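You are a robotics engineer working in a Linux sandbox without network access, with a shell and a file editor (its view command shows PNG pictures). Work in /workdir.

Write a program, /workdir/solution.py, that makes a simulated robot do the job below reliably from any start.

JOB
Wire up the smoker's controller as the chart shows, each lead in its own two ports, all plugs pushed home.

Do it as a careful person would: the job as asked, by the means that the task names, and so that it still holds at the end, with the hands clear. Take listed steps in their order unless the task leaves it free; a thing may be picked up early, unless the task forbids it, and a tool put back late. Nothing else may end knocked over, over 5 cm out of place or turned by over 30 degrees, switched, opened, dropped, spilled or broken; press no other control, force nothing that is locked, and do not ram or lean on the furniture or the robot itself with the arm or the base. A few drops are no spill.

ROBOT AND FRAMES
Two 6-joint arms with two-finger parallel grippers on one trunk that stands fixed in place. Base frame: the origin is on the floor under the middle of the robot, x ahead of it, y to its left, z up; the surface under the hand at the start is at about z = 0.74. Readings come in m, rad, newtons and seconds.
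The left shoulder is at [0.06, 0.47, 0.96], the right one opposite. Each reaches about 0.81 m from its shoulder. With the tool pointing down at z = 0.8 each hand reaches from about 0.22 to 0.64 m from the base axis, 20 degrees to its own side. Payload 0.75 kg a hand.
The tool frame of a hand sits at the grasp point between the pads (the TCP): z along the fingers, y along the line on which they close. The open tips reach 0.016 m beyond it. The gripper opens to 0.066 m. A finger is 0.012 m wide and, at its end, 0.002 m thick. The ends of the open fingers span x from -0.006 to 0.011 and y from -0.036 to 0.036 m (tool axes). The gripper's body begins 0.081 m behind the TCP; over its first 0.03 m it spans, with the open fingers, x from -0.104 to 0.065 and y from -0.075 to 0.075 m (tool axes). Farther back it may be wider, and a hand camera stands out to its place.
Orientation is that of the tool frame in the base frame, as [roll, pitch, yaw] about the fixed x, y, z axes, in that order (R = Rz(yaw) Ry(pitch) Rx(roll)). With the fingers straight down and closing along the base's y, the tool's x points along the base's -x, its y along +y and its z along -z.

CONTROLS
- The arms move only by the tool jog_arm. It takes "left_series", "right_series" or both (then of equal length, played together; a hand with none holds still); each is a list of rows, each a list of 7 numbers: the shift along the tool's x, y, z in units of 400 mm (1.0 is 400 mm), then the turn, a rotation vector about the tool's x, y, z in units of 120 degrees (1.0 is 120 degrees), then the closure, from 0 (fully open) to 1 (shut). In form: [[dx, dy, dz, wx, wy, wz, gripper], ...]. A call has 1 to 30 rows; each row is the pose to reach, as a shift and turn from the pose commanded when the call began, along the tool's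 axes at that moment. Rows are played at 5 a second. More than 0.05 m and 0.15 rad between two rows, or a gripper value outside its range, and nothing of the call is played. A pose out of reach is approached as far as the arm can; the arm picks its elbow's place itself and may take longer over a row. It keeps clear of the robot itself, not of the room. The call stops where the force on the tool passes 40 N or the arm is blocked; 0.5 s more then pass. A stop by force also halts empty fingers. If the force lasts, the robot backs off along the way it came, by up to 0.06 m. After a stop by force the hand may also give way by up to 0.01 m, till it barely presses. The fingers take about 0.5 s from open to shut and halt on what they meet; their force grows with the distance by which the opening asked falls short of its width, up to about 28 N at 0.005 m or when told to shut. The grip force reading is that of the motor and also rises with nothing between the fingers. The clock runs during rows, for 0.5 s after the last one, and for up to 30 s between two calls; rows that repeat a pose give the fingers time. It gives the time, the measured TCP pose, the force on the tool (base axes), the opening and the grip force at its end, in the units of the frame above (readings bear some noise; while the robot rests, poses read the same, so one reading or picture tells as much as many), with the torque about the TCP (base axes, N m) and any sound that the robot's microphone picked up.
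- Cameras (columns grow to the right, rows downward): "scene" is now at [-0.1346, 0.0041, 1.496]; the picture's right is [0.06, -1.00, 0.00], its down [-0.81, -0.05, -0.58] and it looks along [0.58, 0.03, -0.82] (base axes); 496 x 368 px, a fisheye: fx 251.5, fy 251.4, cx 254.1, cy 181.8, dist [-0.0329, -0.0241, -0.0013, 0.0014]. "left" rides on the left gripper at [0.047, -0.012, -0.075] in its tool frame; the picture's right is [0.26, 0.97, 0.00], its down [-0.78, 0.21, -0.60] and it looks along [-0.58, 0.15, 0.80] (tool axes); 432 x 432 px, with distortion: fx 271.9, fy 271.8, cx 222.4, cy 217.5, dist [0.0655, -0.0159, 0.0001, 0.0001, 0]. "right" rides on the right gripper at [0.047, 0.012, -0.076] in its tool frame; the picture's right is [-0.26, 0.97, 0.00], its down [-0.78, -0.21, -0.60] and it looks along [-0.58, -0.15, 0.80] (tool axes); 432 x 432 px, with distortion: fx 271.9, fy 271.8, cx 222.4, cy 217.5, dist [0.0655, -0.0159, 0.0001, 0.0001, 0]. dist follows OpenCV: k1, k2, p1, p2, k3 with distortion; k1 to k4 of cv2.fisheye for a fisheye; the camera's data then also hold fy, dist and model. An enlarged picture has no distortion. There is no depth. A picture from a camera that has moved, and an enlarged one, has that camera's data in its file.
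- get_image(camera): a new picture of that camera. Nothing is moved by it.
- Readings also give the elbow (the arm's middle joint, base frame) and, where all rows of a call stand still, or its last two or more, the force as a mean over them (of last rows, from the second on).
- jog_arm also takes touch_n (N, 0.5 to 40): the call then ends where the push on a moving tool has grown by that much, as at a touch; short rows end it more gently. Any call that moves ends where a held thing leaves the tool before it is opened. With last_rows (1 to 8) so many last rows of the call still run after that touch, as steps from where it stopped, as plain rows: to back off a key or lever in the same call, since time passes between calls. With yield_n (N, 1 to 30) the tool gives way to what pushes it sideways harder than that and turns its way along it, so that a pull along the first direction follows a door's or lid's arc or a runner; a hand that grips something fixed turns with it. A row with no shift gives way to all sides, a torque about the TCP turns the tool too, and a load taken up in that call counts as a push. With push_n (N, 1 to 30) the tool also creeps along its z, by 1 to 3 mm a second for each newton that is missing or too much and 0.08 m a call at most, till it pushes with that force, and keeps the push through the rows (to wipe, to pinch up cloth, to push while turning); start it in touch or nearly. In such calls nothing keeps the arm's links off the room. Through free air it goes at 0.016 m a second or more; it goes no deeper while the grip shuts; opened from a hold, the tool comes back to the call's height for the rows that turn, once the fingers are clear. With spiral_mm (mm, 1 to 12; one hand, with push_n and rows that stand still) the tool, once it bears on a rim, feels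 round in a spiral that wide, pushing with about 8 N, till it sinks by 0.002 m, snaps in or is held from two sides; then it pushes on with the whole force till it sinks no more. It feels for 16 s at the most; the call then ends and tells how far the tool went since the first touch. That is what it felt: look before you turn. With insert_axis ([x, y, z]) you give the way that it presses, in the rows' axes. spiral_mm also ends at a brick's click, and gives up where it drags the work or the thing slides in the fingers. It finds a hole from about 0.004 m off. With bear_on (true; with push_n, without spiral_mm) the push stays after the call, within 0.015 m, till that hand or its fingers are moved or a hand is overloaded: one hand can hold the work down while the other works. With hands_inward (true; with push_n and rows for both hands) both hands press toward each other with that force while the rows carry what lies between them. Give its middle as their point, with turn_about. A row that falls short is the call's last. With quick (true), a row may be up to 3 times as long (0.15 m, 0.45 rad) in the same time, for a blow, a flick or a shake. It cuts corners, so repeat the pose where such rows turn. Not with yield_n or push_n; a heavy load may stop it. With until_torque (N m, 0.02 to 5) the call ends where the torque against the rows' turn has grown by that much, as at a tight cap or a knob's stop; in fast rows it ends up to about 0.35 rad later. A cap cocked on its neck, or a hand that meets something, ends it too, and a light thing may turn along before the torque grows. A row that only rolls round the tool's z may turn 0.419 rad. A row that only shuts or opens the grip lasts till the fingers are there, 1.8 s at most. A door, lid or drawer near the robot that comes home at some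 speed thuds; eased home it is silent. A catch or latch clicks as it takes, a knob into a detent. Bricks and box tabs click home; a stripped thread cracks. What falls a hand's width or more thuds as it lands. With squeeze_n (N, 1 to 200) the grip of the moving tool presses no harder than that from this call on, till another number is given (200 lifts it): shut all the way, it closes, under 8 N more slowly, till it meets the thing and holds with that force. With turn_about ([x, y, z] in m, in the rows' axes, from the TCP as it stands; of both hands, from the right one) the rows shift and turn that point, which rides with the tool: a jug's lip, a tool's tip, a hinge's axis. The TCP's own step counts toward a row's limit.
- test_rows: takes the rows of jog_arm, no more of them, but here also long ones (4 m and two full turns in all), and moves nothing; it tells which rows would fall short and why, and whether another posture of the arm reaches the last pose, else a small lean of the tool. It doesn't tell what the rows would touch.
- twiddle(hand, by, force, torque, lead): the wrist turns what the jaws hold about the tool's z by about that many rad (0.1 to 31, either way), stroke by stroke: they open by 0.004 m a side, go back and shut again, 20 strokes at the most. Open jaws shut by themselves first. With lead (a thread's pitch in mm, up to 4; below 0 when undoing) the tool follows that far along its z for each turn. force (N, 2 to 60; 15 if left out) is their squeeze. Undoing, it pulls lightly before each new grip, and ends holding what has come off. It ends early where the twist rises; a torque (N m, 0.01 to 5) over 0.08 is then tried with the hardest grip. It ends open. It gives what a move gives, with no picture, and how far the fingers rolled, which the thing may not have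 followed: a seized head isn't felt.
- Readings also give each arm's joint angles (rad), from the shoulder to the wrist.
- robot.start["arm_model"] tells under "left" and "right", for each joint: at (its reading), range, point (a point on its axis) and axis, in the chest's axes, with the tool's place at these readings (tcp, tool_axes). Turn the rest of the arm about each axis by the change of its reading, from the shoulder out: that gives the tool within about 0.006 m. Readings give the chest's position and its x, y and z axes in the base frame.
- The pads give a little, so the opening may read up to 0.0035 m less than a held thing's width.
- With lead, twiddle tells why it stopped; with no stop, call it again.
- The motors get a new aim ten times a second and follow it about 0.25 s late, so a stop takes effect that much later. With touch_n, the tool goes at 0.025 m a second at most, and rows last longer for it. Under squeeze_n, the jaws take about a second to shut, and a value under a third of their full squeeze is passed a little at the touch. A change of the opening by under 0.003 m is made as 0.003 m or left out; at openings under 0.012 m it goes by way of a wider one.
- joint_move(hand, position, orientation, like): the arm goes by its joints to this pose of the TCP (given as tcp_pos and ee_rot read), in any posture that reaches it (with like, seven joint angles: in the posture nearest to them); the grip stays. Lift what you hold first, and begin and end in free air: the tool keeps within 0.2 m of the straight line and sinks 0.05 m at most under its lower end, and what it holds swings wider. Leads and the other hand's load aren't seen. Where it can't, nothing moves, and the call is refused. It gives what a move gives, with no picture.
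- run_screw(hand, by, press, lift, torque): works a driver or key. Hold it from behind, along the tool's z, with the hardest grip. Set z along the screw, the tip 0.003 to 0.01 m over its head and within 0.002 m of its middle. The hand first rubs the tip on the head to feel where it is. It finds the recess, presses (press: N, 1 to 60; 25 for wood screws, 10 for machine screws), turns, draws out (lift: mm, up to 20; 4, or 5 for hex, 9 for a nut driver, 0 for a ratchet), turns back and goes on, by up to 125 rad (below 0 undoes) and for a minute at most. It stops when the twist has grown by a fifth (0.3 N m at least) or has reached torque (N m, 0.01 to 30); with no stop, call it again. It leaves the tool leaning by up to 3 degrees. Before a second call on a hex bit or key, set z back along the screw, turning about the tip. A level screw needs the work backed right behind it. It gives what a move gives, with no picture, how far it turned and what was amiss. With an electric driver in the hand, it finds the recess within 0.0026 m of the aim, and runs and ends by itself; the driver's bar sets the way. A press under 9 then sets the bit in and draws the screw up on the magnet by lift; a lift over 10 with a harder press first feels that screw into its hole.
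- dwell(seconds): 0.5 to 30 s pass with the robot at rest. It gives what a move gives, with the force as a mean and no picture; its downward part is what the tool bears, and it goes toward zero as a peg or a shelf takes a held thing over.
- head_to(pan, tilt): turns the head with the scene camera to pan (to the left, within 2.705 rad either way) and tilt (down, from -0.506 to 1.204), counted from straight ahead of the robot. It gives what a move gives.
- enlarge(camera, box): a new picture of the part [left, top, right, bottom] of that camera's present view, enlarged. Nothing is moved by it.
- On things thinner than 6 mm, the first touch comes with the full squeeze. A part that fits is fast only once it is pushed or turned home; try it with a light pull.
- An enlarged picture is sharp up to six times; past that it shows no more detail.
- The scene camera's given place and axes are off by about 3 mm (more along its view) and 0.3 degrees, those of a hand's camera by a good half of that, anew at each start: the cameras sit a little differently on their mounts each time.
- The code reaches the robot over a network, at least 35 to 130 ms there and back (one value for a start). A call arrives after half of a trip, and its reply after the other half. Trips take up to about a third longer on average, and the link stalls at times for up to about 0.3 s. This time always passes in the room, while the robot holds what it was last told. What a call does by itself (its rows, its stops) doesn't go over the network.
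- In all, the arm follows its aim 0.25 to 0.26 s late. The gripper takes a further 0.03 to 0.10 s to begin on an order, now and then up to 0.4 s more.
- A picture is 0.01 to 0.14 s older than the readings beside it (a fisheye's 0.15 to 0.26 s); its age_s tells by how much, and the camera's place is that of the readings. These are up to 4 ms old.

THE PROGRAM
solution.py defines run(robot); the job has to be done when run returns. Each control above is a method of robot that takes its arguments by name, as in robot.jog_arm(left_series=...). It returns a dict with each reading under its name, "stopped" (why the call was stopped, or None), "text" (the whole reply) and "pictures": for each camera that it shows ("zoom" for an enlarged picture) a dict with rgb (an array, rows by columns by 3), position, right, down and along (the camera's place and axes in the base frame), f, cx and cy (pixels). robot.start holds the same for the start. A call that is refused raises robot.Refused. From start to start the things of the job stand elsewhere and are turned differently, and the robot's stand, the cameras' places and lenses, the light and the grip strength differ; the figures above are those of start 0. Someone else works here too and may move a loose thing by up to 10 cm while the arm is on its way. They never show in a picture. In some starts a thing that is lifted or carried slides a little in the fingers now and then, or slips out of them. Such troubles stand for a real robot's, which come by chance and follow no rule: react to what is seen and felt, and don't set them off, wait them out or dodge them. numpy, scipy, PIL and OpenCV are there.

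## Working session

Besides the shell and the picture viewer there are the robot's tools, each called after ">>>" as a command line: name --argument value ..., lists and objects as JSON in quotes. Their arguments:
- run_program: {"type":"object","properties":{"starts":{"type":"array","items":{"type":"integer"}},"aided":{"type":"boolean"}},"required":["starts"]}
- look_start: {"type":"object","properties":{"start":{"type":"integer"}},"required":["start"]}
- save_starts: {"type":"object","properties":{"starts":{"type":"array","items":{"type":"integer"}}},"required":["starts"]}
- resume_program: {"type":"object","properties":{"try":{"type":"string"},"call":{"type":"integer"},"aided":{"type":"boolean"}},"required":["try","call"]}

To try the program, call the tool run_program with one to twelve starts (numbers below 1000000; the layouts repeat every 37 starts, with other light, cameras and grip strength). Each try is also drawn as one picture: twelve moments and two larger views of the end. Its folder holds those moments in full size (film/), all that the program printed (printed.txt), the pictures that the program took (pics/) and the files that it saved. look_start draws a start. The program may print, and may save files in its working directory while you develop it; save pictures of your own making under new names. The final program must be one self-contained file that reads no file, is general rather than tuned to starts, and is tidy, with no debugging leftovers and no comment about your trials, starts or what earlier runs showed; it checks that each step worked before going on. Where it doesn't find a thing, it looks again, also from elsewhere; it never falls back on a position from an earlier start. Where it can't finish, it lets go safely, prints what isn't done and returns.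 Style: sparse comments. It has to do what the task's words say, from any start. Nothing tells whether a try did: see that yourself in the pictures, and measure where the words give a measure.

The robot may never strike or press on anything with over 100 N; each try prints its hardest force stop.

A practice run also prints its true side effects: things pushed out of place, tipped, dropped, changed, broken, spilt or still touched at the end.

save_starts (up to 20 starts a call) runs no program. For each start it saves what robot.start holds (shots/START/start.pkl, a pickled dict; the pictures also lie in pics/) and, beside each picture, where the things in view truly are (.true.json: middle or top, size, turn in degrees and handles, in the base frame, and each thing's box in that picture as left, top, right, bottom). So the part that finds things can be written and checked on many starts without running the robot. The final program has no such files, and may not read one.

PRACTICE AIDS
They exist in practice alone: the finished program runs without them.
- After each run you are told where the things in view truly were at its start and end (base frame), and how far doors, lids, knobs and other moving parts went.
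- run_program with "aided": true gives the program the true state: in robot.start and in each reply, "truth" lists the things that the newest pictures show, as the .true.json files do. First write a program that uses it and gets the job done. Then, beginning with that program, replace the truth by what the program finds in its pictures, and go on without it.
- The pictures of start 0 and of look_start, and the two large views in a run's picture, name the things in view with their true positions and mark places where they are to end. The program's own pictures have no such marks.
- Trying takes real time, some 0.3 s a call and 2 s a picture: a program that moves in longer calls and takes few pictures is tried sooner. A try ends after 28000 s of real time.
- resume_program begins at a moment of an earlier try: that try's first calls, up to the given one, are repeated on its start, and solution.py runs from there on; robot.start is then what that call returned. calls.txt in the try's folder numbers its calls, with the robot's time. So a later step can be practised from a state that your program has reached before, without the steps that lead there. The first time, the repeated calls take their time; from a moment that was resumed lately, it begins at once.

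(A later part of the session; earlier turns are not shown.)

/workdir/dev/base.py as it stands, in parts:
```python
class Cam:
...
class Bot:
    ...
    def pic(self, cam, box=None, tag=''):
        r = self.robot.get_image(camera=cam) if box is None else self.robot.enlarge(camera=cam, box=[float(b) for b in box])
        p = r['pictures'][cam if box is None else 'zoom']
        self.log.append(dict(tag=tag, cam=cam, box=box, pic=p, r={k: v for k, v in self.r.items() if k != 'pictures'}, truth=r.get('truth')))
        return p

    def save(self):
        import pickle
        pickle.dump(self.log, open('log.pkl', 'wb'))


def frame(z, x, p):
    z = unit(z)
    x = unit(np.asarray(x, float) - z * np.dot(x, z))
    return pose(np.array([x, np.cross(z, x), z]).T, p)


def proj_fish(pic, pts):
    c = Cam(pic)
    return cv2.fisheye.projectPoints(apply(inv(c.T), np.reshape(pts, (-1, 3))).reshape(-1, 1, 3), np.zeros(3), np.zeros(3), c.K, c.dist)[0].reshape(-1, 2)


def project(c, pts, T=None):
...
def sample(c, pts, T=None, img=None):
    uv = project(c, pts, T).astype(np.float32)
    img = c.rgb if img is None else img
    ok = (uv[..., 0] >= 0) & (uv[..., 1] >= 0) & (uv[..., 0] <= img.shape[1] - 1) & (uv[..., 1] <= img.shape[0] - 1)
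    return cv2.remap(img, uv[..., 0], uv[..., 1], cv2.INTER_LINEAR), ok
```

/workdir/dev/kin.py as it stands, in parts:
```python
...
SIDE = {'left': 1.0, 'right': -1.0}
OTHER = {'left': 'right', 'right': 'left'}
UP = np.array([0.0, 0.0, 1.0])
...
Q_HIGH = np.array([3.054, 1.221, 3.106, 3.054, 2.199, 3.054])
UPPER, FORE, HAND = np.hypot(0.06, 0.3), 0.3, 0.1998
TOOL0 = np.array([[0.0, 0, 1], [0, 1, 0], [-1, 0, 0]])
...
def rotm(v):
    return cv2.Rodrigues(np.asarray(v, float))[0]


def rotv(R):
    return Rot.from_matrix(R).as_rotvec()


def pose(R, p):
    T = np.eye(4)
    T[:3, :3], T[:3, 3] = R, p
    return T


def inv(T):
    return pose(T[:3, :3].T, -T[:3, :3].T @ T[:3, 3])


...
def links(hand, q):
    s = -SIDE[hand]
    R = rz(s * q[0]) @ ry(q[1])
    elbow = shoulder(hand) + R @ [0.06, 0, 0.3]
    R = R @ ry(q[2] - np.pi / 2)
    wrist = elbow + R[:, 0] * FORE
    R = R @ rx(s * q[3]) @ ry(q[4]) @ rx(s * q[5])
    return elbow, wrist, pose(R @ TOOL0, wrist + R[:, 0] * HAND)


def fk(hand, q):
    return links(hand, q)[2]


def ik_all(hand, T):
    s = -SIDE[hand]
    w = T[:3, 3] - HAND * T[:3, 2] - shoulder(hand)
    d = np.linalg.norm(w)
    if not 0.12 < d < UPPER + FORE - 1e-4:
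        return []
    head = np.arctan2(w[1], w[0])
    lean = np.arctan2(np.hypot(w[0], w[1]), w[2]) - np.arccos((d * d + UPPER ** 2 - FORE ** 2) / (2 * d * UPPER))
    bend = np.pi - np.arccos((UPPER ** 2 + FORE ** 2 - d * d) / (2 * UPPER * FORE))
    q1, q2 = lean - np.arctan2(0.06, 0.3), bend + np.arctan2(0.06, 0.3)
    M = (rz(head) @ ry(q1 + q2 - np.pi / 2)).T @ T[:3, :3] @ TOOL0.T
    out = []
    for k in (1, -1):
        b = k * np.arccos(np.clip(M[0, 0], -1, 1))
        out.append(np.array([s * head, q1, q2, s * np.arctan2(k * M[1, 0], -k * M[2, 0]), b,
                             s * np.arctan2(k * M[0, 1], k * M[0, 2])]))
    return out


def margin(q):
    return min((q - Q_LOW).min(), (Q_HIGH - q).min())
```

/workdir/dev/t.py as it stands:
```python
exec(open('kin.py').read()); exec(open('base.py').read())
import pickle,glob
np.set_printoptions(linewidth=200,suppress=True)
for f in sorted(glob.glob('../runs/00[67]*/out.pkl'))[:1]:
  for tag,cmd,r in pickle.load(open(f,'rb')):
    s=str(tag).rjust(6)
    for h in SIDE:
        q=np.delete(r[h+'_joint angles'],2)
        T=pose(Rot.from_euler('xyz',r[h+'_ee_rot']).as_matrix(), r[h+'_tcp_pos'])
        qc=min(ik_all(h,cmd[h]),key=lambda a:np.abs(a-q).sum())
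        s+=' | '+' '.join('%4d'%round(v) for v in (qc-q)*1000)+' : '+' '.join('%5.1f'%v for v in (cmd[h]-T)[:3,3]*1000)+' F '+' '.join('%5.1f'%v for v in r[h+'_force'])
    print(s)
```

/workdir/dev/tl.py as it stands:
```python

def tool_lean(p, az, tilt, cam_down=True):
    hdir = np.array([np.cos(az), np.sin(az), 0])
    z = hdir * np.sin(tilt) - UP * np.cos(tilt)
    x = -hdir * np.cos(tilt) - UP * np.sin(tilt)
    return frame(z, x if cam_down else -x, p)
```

>>> run_program --starts '[0]'

```text
start 0: the program ran to its end; ended at 86 s after 74 calls; force stops 0; side effects: none; picture: runs/007_start0/film.png
truly, at the start (base frame, m): red lead middle [0.466, 0.259, 0.748]; red plug middle [0.433, 0.097, 0.747], turned 165.0 degrees; orange lead middle [0.439, -0.231, 0.743]; orange plug middle [0.442, -0.065, 0.747], turned 9.0 degrees; orange plug middle [0.435, -0.396, 0.747], turned 2.0 degrees; purple lead middle [0.316, 0.189, 0.743]; purple plug middle [0.335, 0.354, 0.747], turned 3.0 degrees; purple plug middle [0.296, 0.025, 0.747], turned -4.0 degrees; yellow lead middle [0.413, 0.101, 0.743]; yellow plug middle [0.432, 0.268, 0.747], turned 3.0 degrees; yellow plug middle [0.395, -0.066, 0.747], turned -3.0 degrees; green lead middle [0.316, -0.326, 0.745]; green plug middle [0.294, -0.158, 0.747], turned 5.0 degrees; green plug middle [0.33, -0.495, 0.747], turned -177.0 degrees; blue lead middle [0.321, -0.226, 0.75]; blue plug middle [0.327, -0.059, 0.747], turned -4.0 degrees
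truly, at the end (base frame, m): red lead middle [0.466, 0.259, 0.748]; red plug middle [0.433, 0.097, 0.747], turned 165.0 degrees; orange lead middle [0.439, -0.231, 0.743]; orange plug middle [0.442, -0.065, 0.747], turned 9.0 degrees; purple lead middle [0.316, 0.189, 0.743]; purple plug middle [0.335, 0.354, 0.747], turned 3.0 degrees; purple plug middle [0.296, 0.025, 0.747], turned -4.0 degrees; yellow lead middle [0.413, 0.101, 0.743]; yellow plug middle [0.432, 0.268, 0.747], turned 3.0 degrees; yellow plug middle [0.395, -0.066, 0.747], turned -3.0 degrees; green lead middle [0.316, -0.326, 0.745]; green plug middle [0.294, -0.158, 0.747], turned 5.0 degrees; blue lead middle [0.321, -0.226, 0.75]; blue plug middle [0.327, -0.059, 0.747], turned -4.0 degrees; blue plug middle [0.324, -0.393, 0.748], turned -167.0 degrees
```

```bash
cd /workdir/dev; python3 t.py
```

```text
    go |   -3  -23   14  -27   -7   19 :  -0.1   1.1   7.8 F   7.8 -11.2  -5.4 |    4   13    9  -15   -5   14 :  -2.7  -0.3  -9.0 F   1.7   1.6   4.9
  hold |   -3  -23   11  -24   -5   19 :   0.3   1.0   8.3 F   6.7 -11.9  -4.8 |    2   13    7  -15   -5   14 :  -2.2  -0.5  -8.6 F   1.2   1.6   4.0
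  hold |   -2  -22   11  -24   -5   19 :   0.3   0.8   8.3 F   7.0 -10.3  -5.1 |    2   13    7  -15   -5   14 :  -1.9  -0.3  -8.4 F   0.9   0.8   4.8
     1 |    2  -18    6    3   -1   -3 :  -0.6   0.2   6.2 F   8.0  -8.2  -5.5 |    2   12    6    8   -1   -3 :  -2.4  -1.6  -8.7 F   1.4   0.2   4.1
     2 |    6  -14    6   -3    3    2 :  -1.9  -0.4   4.3 F   6.5  -8.8  -2.7 |    3   13    8  -10    3   15 :  -1.7  -2.4  -8.6 F   1.7  -0.9   2.9
     3 |    7  -10    9  -13    7   10 :  -1.5   0.4   2.6 F   6.7  -4.6  -3.4 |    0   11    7   -5   -3    8 :  -1.7  -1.4  -7.0 F  -0.9   0.4   3.2
     4 |    4   -6    6   -1    4    3 :  -1.3   0.6   0.5 F   5.6  -5.2  -2.1 |    2   12    6   13    1   -7 :  -2.5  -1.7  -8.0 F   1.6   0.8   4.5
     5 |    3   -2    4   -2    5   -3 :  -0.8   0.8  -0.9 F   3.2  -1.6  -1.4 |    3   12    8   -9    1   14 :  -2.3  -1.8  -7.8 F   2.1  -1.6   4.7
     6 |    5    2    7    7    9   -8 :  -2.2   1.8  -3.7 F   4.3  -2.4   2.3 |    1   11    8    0    2    3 :  -2.1  -2.6  -7.6 F   0.3  -1.3   3.2
     7 |    2    6    7   -9    4    5 :  -1.7   1.8  -5.2 F   2.5  -0.3   1.6 |    2   12    7    6    2    1 :  -2.4  -2.9  -8.0 F   2.3   0.9   5.4
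     8 |    4   10    8   -9    8    5 :  -2.4   2.4  -7.0 F   2.7  -0.7   2.9 |    2   10    9  -12    1   16 :  -2.1  -2.5  -7.2 F   0.4  -0.9   4.3
     7 |    0    6    4  -22    4   22 :   0.5   1.0  -3.0 F  -2.7   3.1   1.6 |   -3    5    5  -13   -3    8 :   0.3  -1.9  -3.7 F  -0.9  -2.0   2.4
     6 |   -4    2    0  -19    0   11 :   2.2   0.6  -0.3 F  -2.2   3.0   0.2 |   -2    1    1   -1   -5    3 :   0.3  -0.4  -1.4 F  -0.4   1.2   1.7
     5 |   -4   -2   -3  -24   -2   18 :   3.2  -1.1   2.7 F  -3.0   0.0  -0.9 |   -1   -3   -3   -2   -2    4 :   1.2   1.0   1.8 F  -3.9  -1.8   0.0
     4 |   -3   -6   -7  -13   -3   12 :   3.6  -2.0   5.2 F  -1.9   0.4  -2.4 |   -3   -7   -5   -1   -6    7 :   2.4   1.3   4.5 F  -2.0  -1.9  -0.6
     3 |   -5  -10   -9  -12   -5    6 :   4.1  -2.5   7.5 F  -3.7   0.9  -3.8 |   -5  -11   -2  -12  -10   12 :   2.8   1.4   6.0 F  -3.2  -3.1  -4.2
     2 |   -2  -12   -8  -17   -2   15 :   3.8  -2.6   9.2 F  -2.2  -0.8  -4.5 |   -2  -15   -2  -19   -7   20 :   2.7   2.4   8.6 F  -2.3  -0.7  -3.8
     1 |   -6  -16  -10    3   -6  -14 :   4.3  -2.1  10.3 F   0.8  -1.1  -4.3 |   -3  -19   -6   -7   -4    9 :   3.1   3.0  11.0 F  -2.6  -0.3  -5.2
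     0 |   -3  -20   -9   -6   -1    1 :   3.9  -2.5  12.2 F  -0.7  -0.8  -6.3 |   -2  -22   -5  -13   -1   15 :   3.0   2.9  12.8 F  -1.6  -0.1  -7.1
    -1 |   -7  -22   -7   -5   -5   -4 :   4.4  -1.6  12.3 F   1.0  -1.7  -6.5 |   -2  -26   -6   -5   -4   11 :   3.2   3.1  14.2 F   0.6   1.8  -7.1
    -2 |   -4  -21  -10    5   -1  -10 :   4.3  -2.3  13.2 F  -0.2  -1.4  -6.1 |   -3  -24   -6   -2   -6   -1 :   2.7   2.7  13.5 F   1.9   3.6  -6.4
    -3 |   -5  -21   -7   -6   -3    0 :   3.8  -2.0  12.4 F  -1.2  -1.6  -5.8 |   -3  -25   -5   -6   -5   12 :   2.7   2.4  13.5 F   0.6   0.6  -6.3
    -4 |   -4  -18   -7   -6    0    3 :   3.8  -1.4  11.4 F   1.5  -3.3  -5.7 |   -2  -25    0  -29   -5   27 :   2.7   2.4  13.9 F  -1.2   0.8  -7.8
    -5 |   -4  -21   -9   -2   -2   -6 :   4.3  -2.1  12.8 F  -1.0  -1.8  -5.5 |   -1  -26   -1    4   -1    2 :   1.5   1.0  12.7 F   4.2   6.2  -6.9
    -6 |    1  -19  -12   -2    4   -2 :   3.8  -2.9  13.1 F  -1.2  -1.7  -6.7 |   -3  -25   -3  -20   -5   17 :   3.1   2.1  14.3 F  -0.7   0.0  -7.8
    -7 |   -3  -20   -9  -13    0    5 :   4.0  -2.2  13.1 F  -1.1  -1.1  -6.9 |   -2  -23   -3  -27   -7   33 :   2.9   2.5  13.7 F  -1.1   1.2  -8.3
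    -8 |   -2  -20   -6   -1    0   -3 :   3.0  -1.5  11.6 F   0.7  -2.6  -6.3 |   -6  -27   -2  -21   -9   16 :   2.9   1.5  14.7 F  -1.2   1.0  -7.3
    -7 |    2  -15   -2  -15    4   13 :   1.3  -1.6   8.8 F   2.5  -0.3  -6.4 |   -2  -23    2   17   -5  -16 :  -0.5   0.2   9.0 F   6.8   7.9  -4.4
    -6 |    4  -11    2   -4    6    2 :  -0.6  -0.7   4.8 F   4.7  -3.5  -3.1 |    1  -18    4    8   -1   -7 :  -0.8   0.2   6.7 F   8.3   9.9  -4.5
    -5 |    3   -7    3   11    6  -12 :  -0.9   0.6   1.8 F   6.6  -5.4   0.2 |    1  -14    8    4    1    2 :  -1.3  -1.2   3.8 F   7.8   6.8  -2.2
    -4 |    0   -3    5   -8   -2    6 :  -0.4   1.0  -0.8 F   3.7  -6.0  -1.0 |    0  -10   10  -17    0   17 :  -0.9  -1.7   1.6 F   5.5   3.7  -2.2
    -3 |    4    1    6  -22    4   17 :  -0.8  -0.1  -1.4 F   0.2  -1.4  -0.7 |    2   -6    7  -15    4   19 :  -1.0  -0.8   0.5 F   3.3   2.8  -0.8
    -2 |    3    5    8  -11    5   11 :  -1.3   1.8  -5.0 F   3.7  -1.2   0.1 |    1   -2   10  -21    1   21 :  -1.4  -1.2  -1.9 F   2.3   0.4   0.1
    -1 |    3    9    5  -15    3    6 :  -1.2   0.3  -5.6 F   0.1   1.1   1.9 |    1    2    5   18    3  -13 :  -1.5  -2.2  -4.3 F   3.6   1.6   1.1
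     0 |    4   13    5  -10    6    3 :  -1.5   1.3  -7.8 F   0.9   1.0   3.2 |    2    6    9   -6    2   10 :  -1.8  -2.0  -6.1 F   3.3   1.5   1.6
dither |   -2   -4    2  -18    2   19 :   1.6   0.1   2.6 F  -0.8  -2.3  -0.9 |   -2   -8    2  -10   -1   10 :   1.2  -0.5   3.4 F   0.3  -0.3  -0.8
dither |    0   -1   -2    3    0   -2 :   0.6   0.1   0.2 F  -1.6  -2.0   1.0 |    0   -8    4   -6    2   10 :   0.0  -0.4   2.5 F   1.0   1.1  -2.3
    go |   -2  -21    9   -2   -3    9 :   0.1   1.4   4.7 F   9.6  -6.3  -5.4 |   -6  -21    9    9    5   -3 :  -0.1  -0.7   5.9 F  10.5   7.2  -6.3
  hold |   -2  -21    8  -12   -3    9 :  -0.2   1.8   4.2 F   9.8  -6.2  -5.9 |   -2  -20    9    0    0    0 :  -0.1  -0.9   5.0 F   8.2   5.9  -6.6
  hold |   -2  -20    8  -12   -3    9 :  -0.0   1.7   4.2 F   9.3  -6.5  -4.8 |   -2  -20    8    0   -2    0 :  -0.0  -0.9   4.9 F   8.3   5.6  -5.3
     1 |    2  -14    6   -8   -3   13 :  -1.2   0.5   2.6 F   8.8  -4.4  -4.6 |    2  -16    6   -3    2    6 :  -1.8   0.0   3.7 F  11.1   5.0  -5.9
     2 |    2  -10    5  -11   -2   17 :  -1.1   0.7   1.2 F   8.7  -3.5  -4.4 |    1  -12    7   -8    5   10 :  -2.1  -0.7   1.8 F   8.7   4.3  -3.0
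     3 |   -1   -6    4   -9    0    3 :  -1.1   1.0  -0.1 F   2.5  -1.0  -3.2 |   -1   -6    9    3    0    2 :  -1.9  -0.9   0.1 F   3.2   1.6  -3.2
     4 |    2   -2    3  -21    2   13 :  -2.1   1.7  -2.1 F   5.0  -2.3   0.2 |    0   -2    6   -3    2    7 :  -2.2  -1.1  -1.0 F   4.8   2.4  -1.6
     5 |    2    2    5  -17   -4   15 :  -2.2   2.0  -3.8 F   2.0  -0.3  -0.7 |    0    2    8    1    3   -1 :  -2.9  -1.2  -2.9 F   2.5   2.1   0.6
     6 |   -1    6    7   -9    0    3 :  -2.3   2.3  -4.8 F   4.9  -0.8   2.0 |    3    6   11    3   -2    1 :  -3.7  -1.3  -4.7 F   2.3   1.7   3.0
     7 |    1   10    1  -18    4   12 :  -2.4   1.5  -5.4 F   4.2  -1.3   3.0 |    1   10    6   -9    2   11 :  -3.0  -1.4  -5.3 F   2.1   1.0   3.8
     8 |    0   12    5  -10   -1    8 :  -2.1   2.0  -6.2 F  -0.7   1.3   3.2 |    0   14    8    0    2   -1 :  -3.8  -1.8  -6.8 F  -0.9  -1.0   4.2
     7 |   -4    7    1  -14   -7    9 :   1.4   2.9  -4.4 F  -0.7  -0.5   2.4 |   -4   10    4   -2   -2   -2 :  -0.0  -2.3  -4.7 F  -0.6  -1.7   4.9
     6 |   -1    3   -3  -15  -11    7 :   3.1   1.5  -2.1 F  -5.1   2.0   0.4 |   -4    4    0    1   -6    1 :   1.9  -1.1  -2.3 F  -6.1  -2.7   0.6
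     5 |   -1   -1   -4   -8  -10    4 :   3.6   0.6  -0.0 F  -3.0   1.2  -1.7 |   -3    0   -2   -3   -8    3 :   3.2  -0.8  -0.5 F  -3.6  -1.4  -1.3
     4 |   -4   -5   -6  -14   -5    6 :   4.5   0.8   2.1 F  -1.4   0.5  -3.8 |   -5   -4   -6   -7   -3    0 :   4.4  -0.6   1.7 F  -4.4  -2.7  -1.0
     3 |   -4   -9   -7  -13  -11    3 :   5.1   0.6   3.0 F  -4.9   1.1  -4.2 |   -4   -8   -1    1   -7   -4 :   3.7  -0.6   2.3 F  -5.3  -2.3  -3.6
     2 |   -3  -12   -4   -8  -13    5 :   5.6   0.5   4.3 F  -1.6   1.5  -5.4 |   -5  -12   -4   -3   -1    1 :   3.8   0.1   4.6 F   1.1   0.2  -4.5
     1 |   -3  -16   -6   -7  -10    1 :   6.5   0.1   6.4 F  -1.7   0.5  -9.1 |   -3  -16   -6   -5   -5    6 :   4.8   0.2   6.0 F  -1.0  -0.2  -6.5
     0 |   -6  -18  -10  -14   -9    5 :   7.3   0.2   7.4 F  -0.7  -1.1  -7.1 |   -2  -20   -3   -4   -9    7 :   4.8   0.0   6.7 F   0.6  -0.1  -6.2
    -1 |   -3  -20   -5  -15  -13   10 :   6.4   0.8   7.0 F  -1.6  -0.1  -8.0 |   -3  -20   -5   -9   -7    7 :   5.6  -0.3   7.7 F   2.4   1.6  -7.4
    -2 |   -5  -17   -7   -6  -10    3 :   6.8   0.4   7.1 F  -0.4  -0.5  -7.9 |   -3  -21   -4    2   -6   -3 :   5.1   0.9   8.1 F   0.6  -2.0  -7.8
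    -3 |   -4  -18  -10  -14   -7    5 :   6.9   0.3   7.6 F   0.2  -0.9  -6.8 |   -7  -18   -4    4   -7   -7 :   6.1  -0.1   7.8 F  -0.4   0.6  -7.6
    -4 |   -1  -20   -8  -18  -11   14 :   6.2   0.1   7.8 F  -1.4  -0.7  -7.8 |   -4  -22   -2    3   -7   -7 :   5.2   0.2   8.5 F   2.5   1.2  -7.2
    -5 |   -3  -17   -7   -8   -9    1 :   6.1   0.2   7.3 F  -0.7   0.4  -7.0 |   -3  -20   -6   -3   -8    3 :   5.9   0.1   8.5 F   0.6   0.6  -7.2
    -6 |   -2  -19  -10  -15   -8    7 :   6.1   0.2   8.2 F   0.0  -0.6  -7.8 |   -4  -21   -4   -3  -10   -1 :   5.7  -0.2   8.7 F   0.3  -0.4  -9.3
    -7 |   -2  -18   -5  -12  -10    9 :   5.4   0.6   6.9 F   3.9  -3.0  -5.7 |   -2  -20   -8   -9   -5    3 :   5.4   0.3   9.0 F   0.8   1.4  -7.6
    -8 |   -5  -18   -7   -8  -11   -1 :   6.8   1.1   7.5 F  -1.5   0.0  -7.8 |   -1  -24   -4   -9   -9    5 :   4.8  -0.2   8.9 F   0.3   1.2  -8.2
    -7 |   -1  -14   -1  -14   -9   12 :   2.7   0.5   4.3 F   2.8  -2.3  -4.5 |    3  -18    0   -7   -5    9 :   1.5   0.6   6.2 F   5.1   1.7  -5.1
    -6 |    3  -10    3  -14   -5   18 :   0.2   0.3   2.0 F   8.1  -3.0  -2.8 |    2  -14    4   -7   -1    6 :  -0.5   0.2   3.8 F   6.7   3.6  -5.6
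    -5 |    4   -5    5  -17   -4   22 :  -2.1   0.9  -1.0 F   4.5  -1.4   0.3 |    2  -10    5   -8    1   10 :  -1.9   0.1   1.8 F   8.2   4.0  -3.3
    -4 |    1   -1    5  -11   -4    8 :  -1.9   1.5  -2.5 F   5.7  -1.6  -1.5 |    1   -6    9    3   -4    0 :  -1.3  -0.5  -0.2 F   2.0   0.9  -2.0
    -3 |    2    3    4  -12   -1    9 :  -2.1   1.1  -3.4 F   2.1  -1.1   1.6 |    2   -2    6   -7    0    7 :  -2.3  -0.8  -2.1 F   5.3   2.7  -0.3
    -2 |    0    7    3  -15    3   13 :  -2.6   1.6  -4.6 F   3.8  -1.0   1.8 |   -1    4    3  -12    3   15 :  -1.3  -1.4  -2.7 F   3.0   3.0   0.4
    -1 |    3   11    7  -13   -6   12 :  -2.4   2.0  -6.9 F   2.5   0.2   3.7 |    1    8    5  -11    3   13 :  -3.2  -1.2  -4.9 F   4.1   1.3   3.3
     0 |    3   10    6  -11   -3    9 :  -2.5   1.5  -6.7 F   1.2   0.1   3.6 |    0   12    9    2   -2    2 :  -2.7  -1.4  -6.4 F  -0.2  -0.1   3.1
dither |    0   -4   -3  -11   -7    7 :   2.6   0.8   0.6 F  -1.5   0.9  -2.6 |   -2   -4    1   -4   -3    5 :   1.8  -0.7   0.8 F  -1.5  -0.3  -2.3
dither |    0   -4    1  -21   -7   21 :   1.1   2.0  -0.8 F   5.1  -2.2   1.7 |   -2   -2    2   -5    0    7 :   0.1  -1.3  -0.5 F   3.5   1.1   0.1
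```

```bash
cd /workdir/dev; cat >> kin.py <<'EOF'


def jacobian(hand, q):
    T = fk(hand, q)
    J = np.zeros((6, 6))
    for i in range(6):
        D = fk(hand, q + 1e-5 * np.eye(6)[i])
        W = D[:3, :3] @ T[:3, :3].T
        J[:, i] = np.r_[D[:3, 3] - T[:3, 3], W[2, 1], W[0, 2], W[1, 0]] / 1e-5
    return J
EOF
cat > t.py <<'EOF'
exec(open('kin.py').read()); exec(open('base.py').read())
import pickle,glob
np.set_printoptions(linewidth=200,suppress=True,precision=3)
D=pickle.load(open('../runs/007_start0/out.pkl','rb'))
for h in SIDE:
  for part in (D[:37],D[37:]):
    E=[];Tau=[];dq=[]
    for tag,cmd,r in part:
        q=np.delete(r[h+'_joint angles'],2)
        T=pose(Rot.from_euler('xyz',r[h+'_ee_rot']).as_matrix(), r[h+'_tcp_pos'])
        qc=min(ik_all(h,cmd[h]),key=lambda a:np.abs(a-q).sum())
        qi=min(ik_all(h,T),key=lambda a:np.abs(a-q).sum()); dq.append(qi-q)
        tau=-jacobian(h,q).T@np.r_[r.get(h+'_mean force',r[h+'_force']),r[h+'_ft_torque']]
        E.append(qc-q);Tau.append(tau)
    E=np.array(E);Tau=np.array(Tau)
    print(h,'ik-q',np.mean(dq,0)*1000,np.std(dq,0)*1000)
    for j in range(6):
        k,c=np.polyfit(Tau[:,j],E[:,j],1)
        print('  ',j,'K %.1f'%(1/k),'bias %.1f'%(c*1000),'res %.1f'%(np.std(E[:,j]-k*Tau[:,j]-c)*1000),'sdE %.1f'%(E[:,j].std()*1000),'tau range',np.percentile(Tau[:,j],[5,95]))
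print(np.array([r['left_joint angles'] for _,_,r in D[37:55]]))
print(np.array([r['left_tcp_pos'] for _,_,r in D[37:55]])*1000)
EOF
python3 t.py
```

```text
left ik-q [ 0.078 -1.895  2.094 -3.839 -0.     4.408] [0.763 0.753 0.783 2.439 1.216 2.493]
   0 K 330.4 bias 0.3 res 3.3 sdE 3.7 tau range [-1.361  0.446]
   1 K 154.3 bias -2.1 res 4.8 sdE 10.8 tau range [-3.058  1.485]
   2 K 268.9 bias 0.3 res 3.2 sdE 7.3 tau range [-2.325  2.825]
   3 K 652.8 bias -9.4 res 9.5 sdE 9.6 tau range [-0.399  0.379]
   4 K -276.8 bias 2.3 res 4.0 sdE 4.2 tau range [-0.195  1.161]
   5 K -86.9 bias 4.5 res 9.4 sdE 9.5 tau range [-0.075  0.085]
left ik-q [ 0.096 -1.868  1.724 -1.199 -0.434  2.006] [0.84  0.625 1.01  1.338 1.232 1.277]
   0 K 392.1 bias -1.7 res 1.8 sdE 2.6 tau range [-0.775  1.309]
   1 K 174.7 bias -2.1 res 5.7 sdE 10.6 tau range [-3.054  1.513]
   2 K 393.1 bias -0.9 res 2.5 sdE 5.9 tau range [-2.801  2.914]
   3 K 692.1 bias -12.9 res 4.0 sdE 4.1 tau range [-0.557  0.595]
   4 K 306.2 bias -7.0 res 3.5 sdE 4.5 tau range [-0.687  2.05 ]
   5 K 16.5 bias 8.6 res 4.0 sdE 5.4 tau range [-0.077  0.116]
right ik-q [ 0.096 -1.542  1.978 -3.639  0.086  4.34 ] [0.838 0.675 0.686 2.558 1.059 2.6  ]
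   0 K 316.2 bias -0.6 res 2.1 sdE 2.4 tau range [-0.617  0.358]
   1 K 150.2 bias -2.8 res 3.5 sdE 14.7 tau range [-3.783  2.303]
   2 K 417.9 bias 2.9 res 2.9 sdE 5.4 tau range [-2.927  2.555]
   3 K 61.7 bias -7.4 res 10.3 sdE 11.3 tau range [-0.415  0.33 ]
   4 K 301.6 bias -2.3 res 3.4 sdE 3.6 tau range [-0.373  0.735]
   5 K 12.2 bias 9.5 res 9.1 sdE 10.2 tau range [-0.09  0.07]
right ik-q [ 0.158 -1.676  1.443 -1.222 -0.276  1.836] [0.657 0.688 0.718 1.366 1.069 1.506]
   0 K 410.7 bias -2.3 res 2.1 sdE 2.6 tau range [-0.79   1.265]
   1 K 149.7 bias -2.1 res 5.0 sdE 11.4 tau range [-3.046  1.544]
   2 K 418.7 bias 1.2 res 3.0 sdE 5.6 tau range [-2.474  2.974]
   3 K 5086.9 bias -3.4 res 4.9 sdE 4.9 tau range [-0.474  0.66 ]
   4 K 340.5 bias -3.7 res 3.3 sdE 4.2 tau range [-0.893  2.041]
   5 K 16.4 bias 3.5 res 4.6 sdE 5.2 tau range [-0.068  0.058]
[[0.485 0.148 0.    2.243 1.07  0.71  1.218]
 [0.485 0.148 0.    2.244 1.08  0.71  1.218]
 [0.485 0.147 0.    2.244 1.08  0.71  1.218]
 [0.485 0.145 0.    2.25  1.08  0.714 1.218]
 [0.489 0.145 0.    2.255 1.087 0.717 1.218]
 [0.496 0.145 0.    2.26  1.089 0.719 1.236]
 [0.497 0.145 0.    2.265 1.105 0.721 1.23 ]
 [0.501 0.145 0.    2.267 1.105 0.731 1.232]
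 [0.508 0.145 0.    2.269 1.101 0.731 1.248]
 [0.51  0.145 0.    2.279 1.114 0.731 1.243]
 [0.515 0.147 0.    2.279 1.11  0.74  1.251]
 [0.515 0.148 0.    2.279 1.11  0.742 1.246]
 [0.508 0.148 0.    2.279 1.107 0.742 1.244]
 [0.504 0.148 0.    2.276 1.096 0.737 1.243]
 [0.503 0.148 0.    2.274 1.098 0.728 1.237]
 [0.499 0.148 0.    2.271 1.093 0.73  1.236]
 [0.494 0.147 0.    2.264 1.084 0.728 1.23 ]
 [0.49  0.147 0.    2.262 1.079 0.721 1.23 ]]
[[329.9 198.6 875.3]
 [330.2 198.2 875.8]
 [330.  198.3 875.8]
 [327.9 198.7 875.4]
 [324.6 197.7 874.8]
 [321.3 196.6 874.1]
 [319.  195.2 874.2]
 [315.8 194.2 874. ]
 [312.7 193.2 873.1]
 [309.5 193.4 871.8]
 [305.9 192.2 870.8]
 [305.7 192.  870.8]
 [307.3 194.  870.4]
 [310.  195.6 870.2]
 [312.4 196.1 870. ]
 [315.1 197.  871. ]
 [317.9 197.9 871.7]
 [320.2 199.1 871.6]]
```

```bash
cd /workdir/dev; sed -i 's/np.hypot(0.06, 0.3)/np.hypot(0.05955, 0.3)/; s/R @ \[0.06, 0, 0.3\]/R @ [0.05955, 0, 0.3]/; s/np.arctan2(0.06, 0.3)/np.arctan2(0.05955, 0.3)/g' kin.py
cat > arm.py <<'EOF'

BAND = np.array([0.003, 0.016, 0.0065, 0.003, 0.004, 0.003])


def twist(A, B):
    return np.r_[B[:3, 3] - A[:3, 3], rotv(B[:3, :3] @ A[:3, :3].T)]


class Arm:
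    def __init__(self, bot, hand):
        self.bot, self.hand = bot, hand
        self.offset = np.zeros(6)
        self.slack = np.zeros(6)
        self.grip = 0.0
        self.update()

    def update(self):
        r, h = self.bot.r, self.hand
        q = np.delete(np.array(r[h + '_joint angles'], float), 2)
        self.read = pose(Rot.from_euler('xyz', r[h + '_ee_rot']).as_matrix(), r[h + '_tcp_pos'])
        w = np.array([1e4, 1e4, 1e4, 1e3, 1e3, 1e3])
        J = jacobian(h, q) * w[:, None]
        self.raw = q + np.linalg.solve(J.T @ J + np.eye(6) * 400 ** 2, J.T @ (twist(fk(h, q), self.read) * w))

    @property
    def q(self):
        return self.raw + self.offset

    @property
    def T(self):
        return fk(self.hand, self.q)

    def solve(self, T, near=None):
        near = self.q if near is None else near
        c = [q for q in ik_all(self.hand, T) if margin(q - self.offset) > 0.02]
        return min(c, key=lambda q: np.abs(q - near).sum()) if c else None

    def run(self, aims, hold=0, free=True, grips=None, **opts):
        h = self.hand
        start = self.raw + self.slack
        rows, qa = [], start
        for qb in aims:
            qb = qb - self.offset
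            Ts = [fk(h, qa + (qb - qa) * t) for t in np.linspace(0, 1, 13)]
            steps = np.array([twist(a, b) for a, b in zip(Ts, Ts[1:])]) * 12
            n = int(max(np.linalg.norm(steps[:, :3], axis=1).max() / opts.get('step', 0.04), np.linalg.norm(steps[:, 3:], axis=1).max() / 0.135, np.abs(qb - qa).max() / 0.2)) + 1
            rows += [qa + (qb - qa) * k / n for k in range(1, n + 1)]
            qa = qb
        opts.pop('step', None)
        rows += [qa] * hold
        for i in range(0, len(rows), 30):
            part, before = rows[i:i + 30], self.raw
            rel = [inv(fk(h, start)) @ fk(h, q) for q in part]
            series = [[*map(float, D[:3, 3] / 0.4), *map(float, rotv(D[:3, :3]) / 2.0944), float(self.grip)] for D in rel]
            r = self.bot.take(self.bot.robot.jog_arm(**{h + '_series': series}, **opts))
            start = part[-1]
            self.slack = start - self.raw
            if r['stopped']:
                self.slack = np.zeros(6)
                break
        if free:
            self.slack = np.clip(self.slack, -1.2 * BAND, 1.2 * BAND)
        return r

    def aim(self, q, dead=0.001):
        dq = q - self.q
        return q + BAND * np.clip(dq / dead, -1, 1) * (np.abs(dq) > dead * 0.5)

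    def goto(self, T, tol=0.001, tries=4, **opts):
        q = self.solve(T)
        for i in range(tries):
            r = self.run([self.aim(q)], hold=1, **opts)
            e = twist(self.T, T)
            print('   goto', i, np.round(e[:3] * 1000, 1), np.round(e[3:] * 1000), r['stopped'] or '')
            if r['stopped'] or np.linalg.norm(e[:3]) < tol:
                break
        return r

    def line(self, T, step=0.02, **opts):
        A, q, aims = self.T, self.q, []
        e = twist(A, T)
        n = int(max(np.linalg.norm(e[:3]) / step, np.linalg.norm(e[3:]) / 0.12)) + 1
        for k in range(1, n + 1):
            nq = self.solve(pose(rotm(e[3:] * k / n) @ A[:3, :3], A[:3, 3] + e[:3] * k / n), q)
            aims.append(nq + BAND * np.clip((nq - q) / 0.001, -1, 1))
            q = nq
        return self.run(aims, **opts)

    def fingers(self, grip, rows=3, **opts):
        self.grip = grip
        return self.run([self.q + self.slack], hold=rows - 1, free=False, **opts)


class Bot2(Bot):
    def __init__(self, robot):
        super().__init__(robot)
        self.arm = {}
        self.arm = {h: Arm(self, h) for h in SIDE}

    def take(self, r):
        if 'left_tcp_pos' in r:
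            self.r = r
            for a in self.arm.values():
                a.update()
        return r

    def zoom_at(self, cam, p, half, tag=''):
        if cam == 'scene':
            u = proj_fish(self.scene, p)[0]
        else:
            c = Cam(self.robot.start['pictures'][cam]) if False else self.cam0[cam]
            u = project(c, np.array([p]), self.arm[cam].T @ self.mount[cam])[0]
        return self.pic(cam, [u[0] - half, u[1] - half, u[0] + half, u[1] + half], tag)


def shifted(T, d):
    return pose(T[:3, :3], T[:3, 3] + d)


def brief(r, h):
    return ' '.join('%s=%s' % (k.replace(h + '_', ''), v) for k, v in r.items() if k not in ('text', 'pictures', 'truth') and not k.startswith((OTHER[h], 'chest', 'head')) and 'joint' not in k and 'elbow' not in k)
EOF
cat > e4.py <<'EOF'

def setup(robot):
    b = Bot2(robot)
    b.cam0 = {h: Cam(robot.start['pictures'][h]) for h in SIDE}
    b.mount = {h: inv(b.arm[h].read) @ b.cam0[h].T for h in SIDE}
    b.arm['left'].offset = np.radians([-0.15, 0.57, -1.09, 0.18, -0.06, 1.91])
    b.arm['right'].offset = np.radians([2.26, 0.12, 0.24, -5.3, -2.68, 6.34])
    return b


def run(robot):
    b = setup(robot)
    try:
        go(b, robot)
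    finally:
        b.save()


def go(b, robot):
    d = np.radians
    b.take(robot.head_to(pan=0.0, tilt=0.85))
    R, a = b.arm['right'], b.arm['left']
    R.run([R.solve(frame([0, 0, -1], [-1, 0, 0], [0.34, -0.47, 1.0]))])
    b.scene = b.pic('scene')
    th = d(40)
    az = d(-94)
    ax = np.array([np.cos(az), np.sin(az), 0])
    centre = np.array([0.296, 0.025, 0.7475])
    G = tool_lean([0, 0, 0], az, th, False)
    grip_pt = np.array([0.002, 0, 0.016 - 0.006])
    G[:3, 3] = centre - ax * 0.001 - G[:3, :3] @ grip_pt
    a.grip = 0.4
    a.run([a.solve(shifted(G, UP * 0.12))])
    a.line(shifted(G, UP * 0.04))
    a.goto(shifted(G, UP * 0.03))
    b.pic('left', None, 'above')
    a.line(G, step=0.008)
    a.goto(G, tries=2)
    b.pic('left', None, 'at')
    b.zoom_at('scene', centre, 30, 'at')
    r = a.fingers(1.0, 5)
    print(brief(r, 'left'))
    b.pic('left', None, 'shut')
    b.zoom_at('scene', centre, 30, 'shut')
    a.line(shifted(G, UP * 0.15))
    b.pic('left', None, 'lifted')
    port = np.array([0.5056 + 0.0045, 0.1216 - 0.0021, 0.7835])
    I = tool_lean([0, 0, 0], d(-30), np.pi / 2 - th, True)
    I[:3, 3] = port + UP * (0.014 + 0.011) - I[:3, :3] @ grip_pt
    a.run([a.solve(shifted(I, [-0.08, 0.03, 0.1]))])
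    b.pic('scene', [130, 80, 330, 280], 'turned')
    a.line(shifted(I, UP * 0.03))
    a.goto(shifted(I, UP * 0.008))
    b.pic('left', None, 'hover')
    b.zoom_at('left', port + UP * 0.015, 90, 'hover')
    b.zoom_at('scene', port, 36, 'hover')
    print(brief(b.r, 'left'))
EOF
cat kin.py base.py tl.py arm.py e4.py > ../solution.py
```

```text
(no output)
```

>>> run_program --starts '[0]'

```text
start 0: the program ran to its end; ended at 29 s after 29 calls; force stops 0; side effects: wc purple lead b is still touched; picture: runs/008_start0/film.png
truly, at the start (base frame, m): red lead middle [0.466, 0.259, 0.748]; red plug middle [0.433, 0.097, 0.747], turned 165.0 degrees; orange lead middle [0.439, -0.231, 0.743]; orange plug middle [0.442, -0.065, 0.747], turned 9.0 degrees; orange plug middle [0.435, -0.396, 0.747], turned 2.0 degrees; purple lead middle [0.316, 0.189, 0.743]; purple plug middle [0.335, 0.354, 0.747], turned 3.0 degrees; purple plug middle [0.296, 0.025, 0.747], turned -4.0 degrees; yellow lead middle [0.413, 0.101, 0.743]; yellow plug middle [0.432, 0.268, 0.747], turned 3.0 degrees; yellow plug middle [0.395, -0.066, 0.747], turned -3.0 degrees; green lead middle [0.316, -0.326, 0.745]; green plug middle [0.294, -0.158, 0.747], turned 5.0 degrees; green plug middle [0.33, -0.495, 0.747], turned -177.0 degrees; blue lead middle [0.321, -0.226, 0.75]; blue plug middle [0.327, -0.059, 0.747], turned -4.0 degrees
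truly, at the end (base frame, m): red lead middle [0.466, 0.259, 0.748]; red plug middle [0.433, 0.097, 0.747], turned 165.0 degrees; orange lead middle [0.439, -0.231, 0.743]; orange plug middle [0.435, -0.396, 0.747], turned 2.0 degrees; purple lead middle [0.48, 0.218, 0.807]; purple plug middle [0.504, 0.12, 0.815], turned 159.0 degrees; yellow lead middle [0.413, 0.101, 0.743]; yellow plug middle [0.432, 0.268, 0.748], turned 3.0 degrees; green lead middle [0.316, -0.326, 0.745]; green plug middle [0.33, -0.495, 0.747], turned -177.0 degrees; blue lead middle [0.321, -0.226, 0.75]; blue plug middle [0.324, -0.393, 0.748], turned -167.0 degrees; wiring chart middle [0.78, -0.143, 0.873], turned -107.0 degrees
   goto 0 [ 0.2 -0.4  2.2] [-0. -6. -6.] 
   goto 1 [ 0.8 -1.3  2.9] [-6. -1.  3.] 
   goto 2 [ 0.2 -0.4  2. ] [-1.  0.  1.] 
   goto 3 [ 0.7 -0.4  1.6] [-1. -4.  2.] 
   goto 0 [ 0.4  1.2 -0.4] [3. 2. 1.] 
   goto 1 [-0.5  0.6 -0.5] [3. 3. 0.] 
stopped=None time=17.2 tcp_pos=[0.292, 0.038, 0.7539] ee_rot=[-3.117, -0.693, -1.689] force=[2.9, -5.4, 0.3] mean force=[2.84, -5.16, -0.22] ft_torque=[0.18, -0.24, 0.1] gripper_width=0.0137 gripper_force=27.8
   goto 0 [-0.5  1.4 -0.9] [2. 3. 9.] 
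   goto 1 [-0.9 -0.1 -0.7] [ 3.  6. -5.] 
   goto 2 [-0.2 -0.9  0.4] [ 0. -1. -8.] 
stopped=None time=28.7 tcp_pos=[0.4999, 0.1259, 0.8232] ee_rot=[3.096, 0.864, 2.566] force=[-0.1, -1.5, -7.0] ft_torque=[-0.01, -0.29, 0.12] gripper_width=0.0137 gripper_force=28.3
```

```bash
cd /workdir; python3 dev/mont.py 008 4-999 4 400; cat runs/008*/calls.txt | tail -3
```

```text
27 28.8 s get_image
28 28.8 s enlarge
29 28.9 s enlarge
```

View /workdir/pics/m.png

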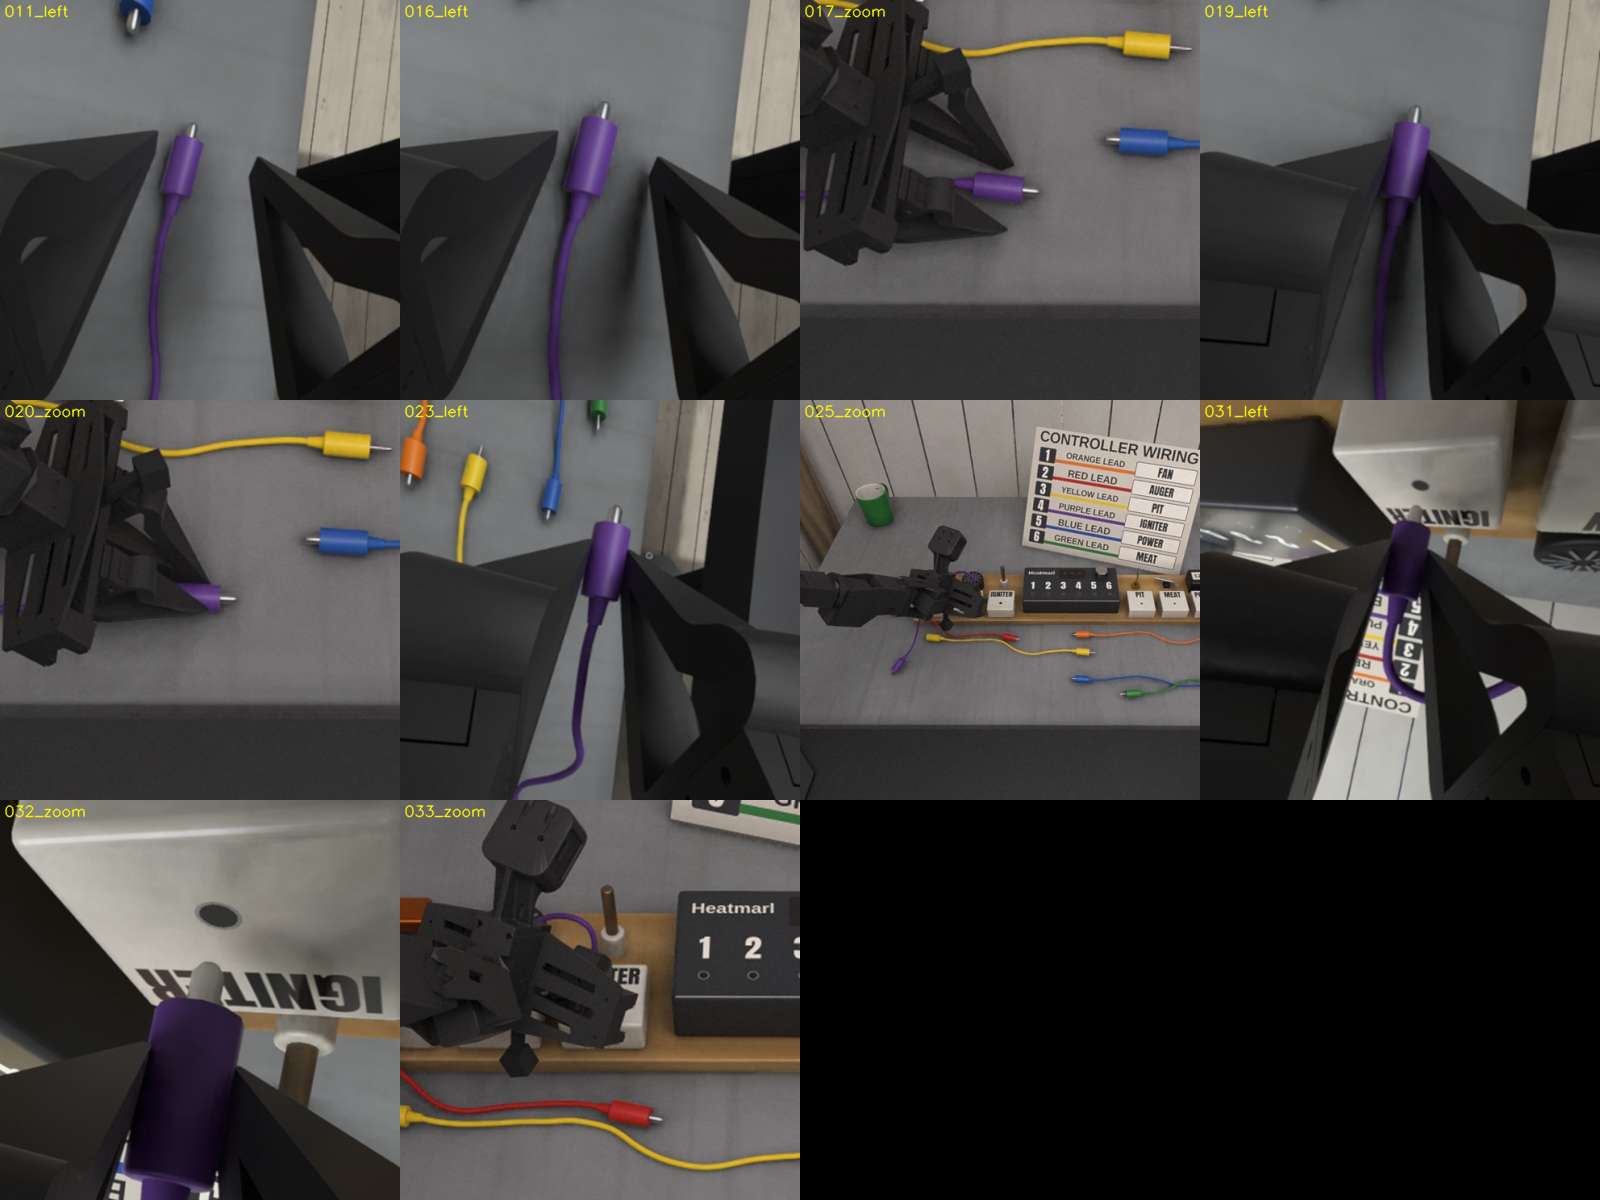

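```bash
cd /workdir/dev; cat > t.py <<'EOF'
exec(open('kin.py').read()); exec(open('base.py').read())
import pickle
L=pickle.load(open('../runs/008_start0/log.pkl','rb'))
s=10000
e=[e for e in L if e['tag']=='at' and e['cam']=='scene'][0]
outs=[]
for (x0,y0) in ((0.296,0.025),(0.395,-0.066),(0.327,-0.059)):
    X,Y=np.meshgrid(np.arange(x0+0.02,x0-0.02,-1/s),np.arange(y0+0.035,y0-0.035,-1/s),indexing='ij')
    im,ok=sample(Cam(e['pic']),np.dstack([X,Y,X*0+0.7475])); im=im[...,::-1].copy()
    for k in range(0,700,50): cv2.line(im,(k,0),(k,20),(0,255,0))
    outs.append(im[:400,:700])
z=[e for e in L if e['tag']=='hover' and e['cam']=='left'][1]['pic']['rgb'][...,::-1]
z=cv2.resize((255*(z/255.)**0.7).astype(np.uint8),(1200,1200),interpolation=cv2.INTER_CUBIC)
cv2.imwrite('../pics/m.png',np.hstack([np.vstack(outs),z[:,100:950]]))
EOF
python3 t.py
```

```text
(no output)
```

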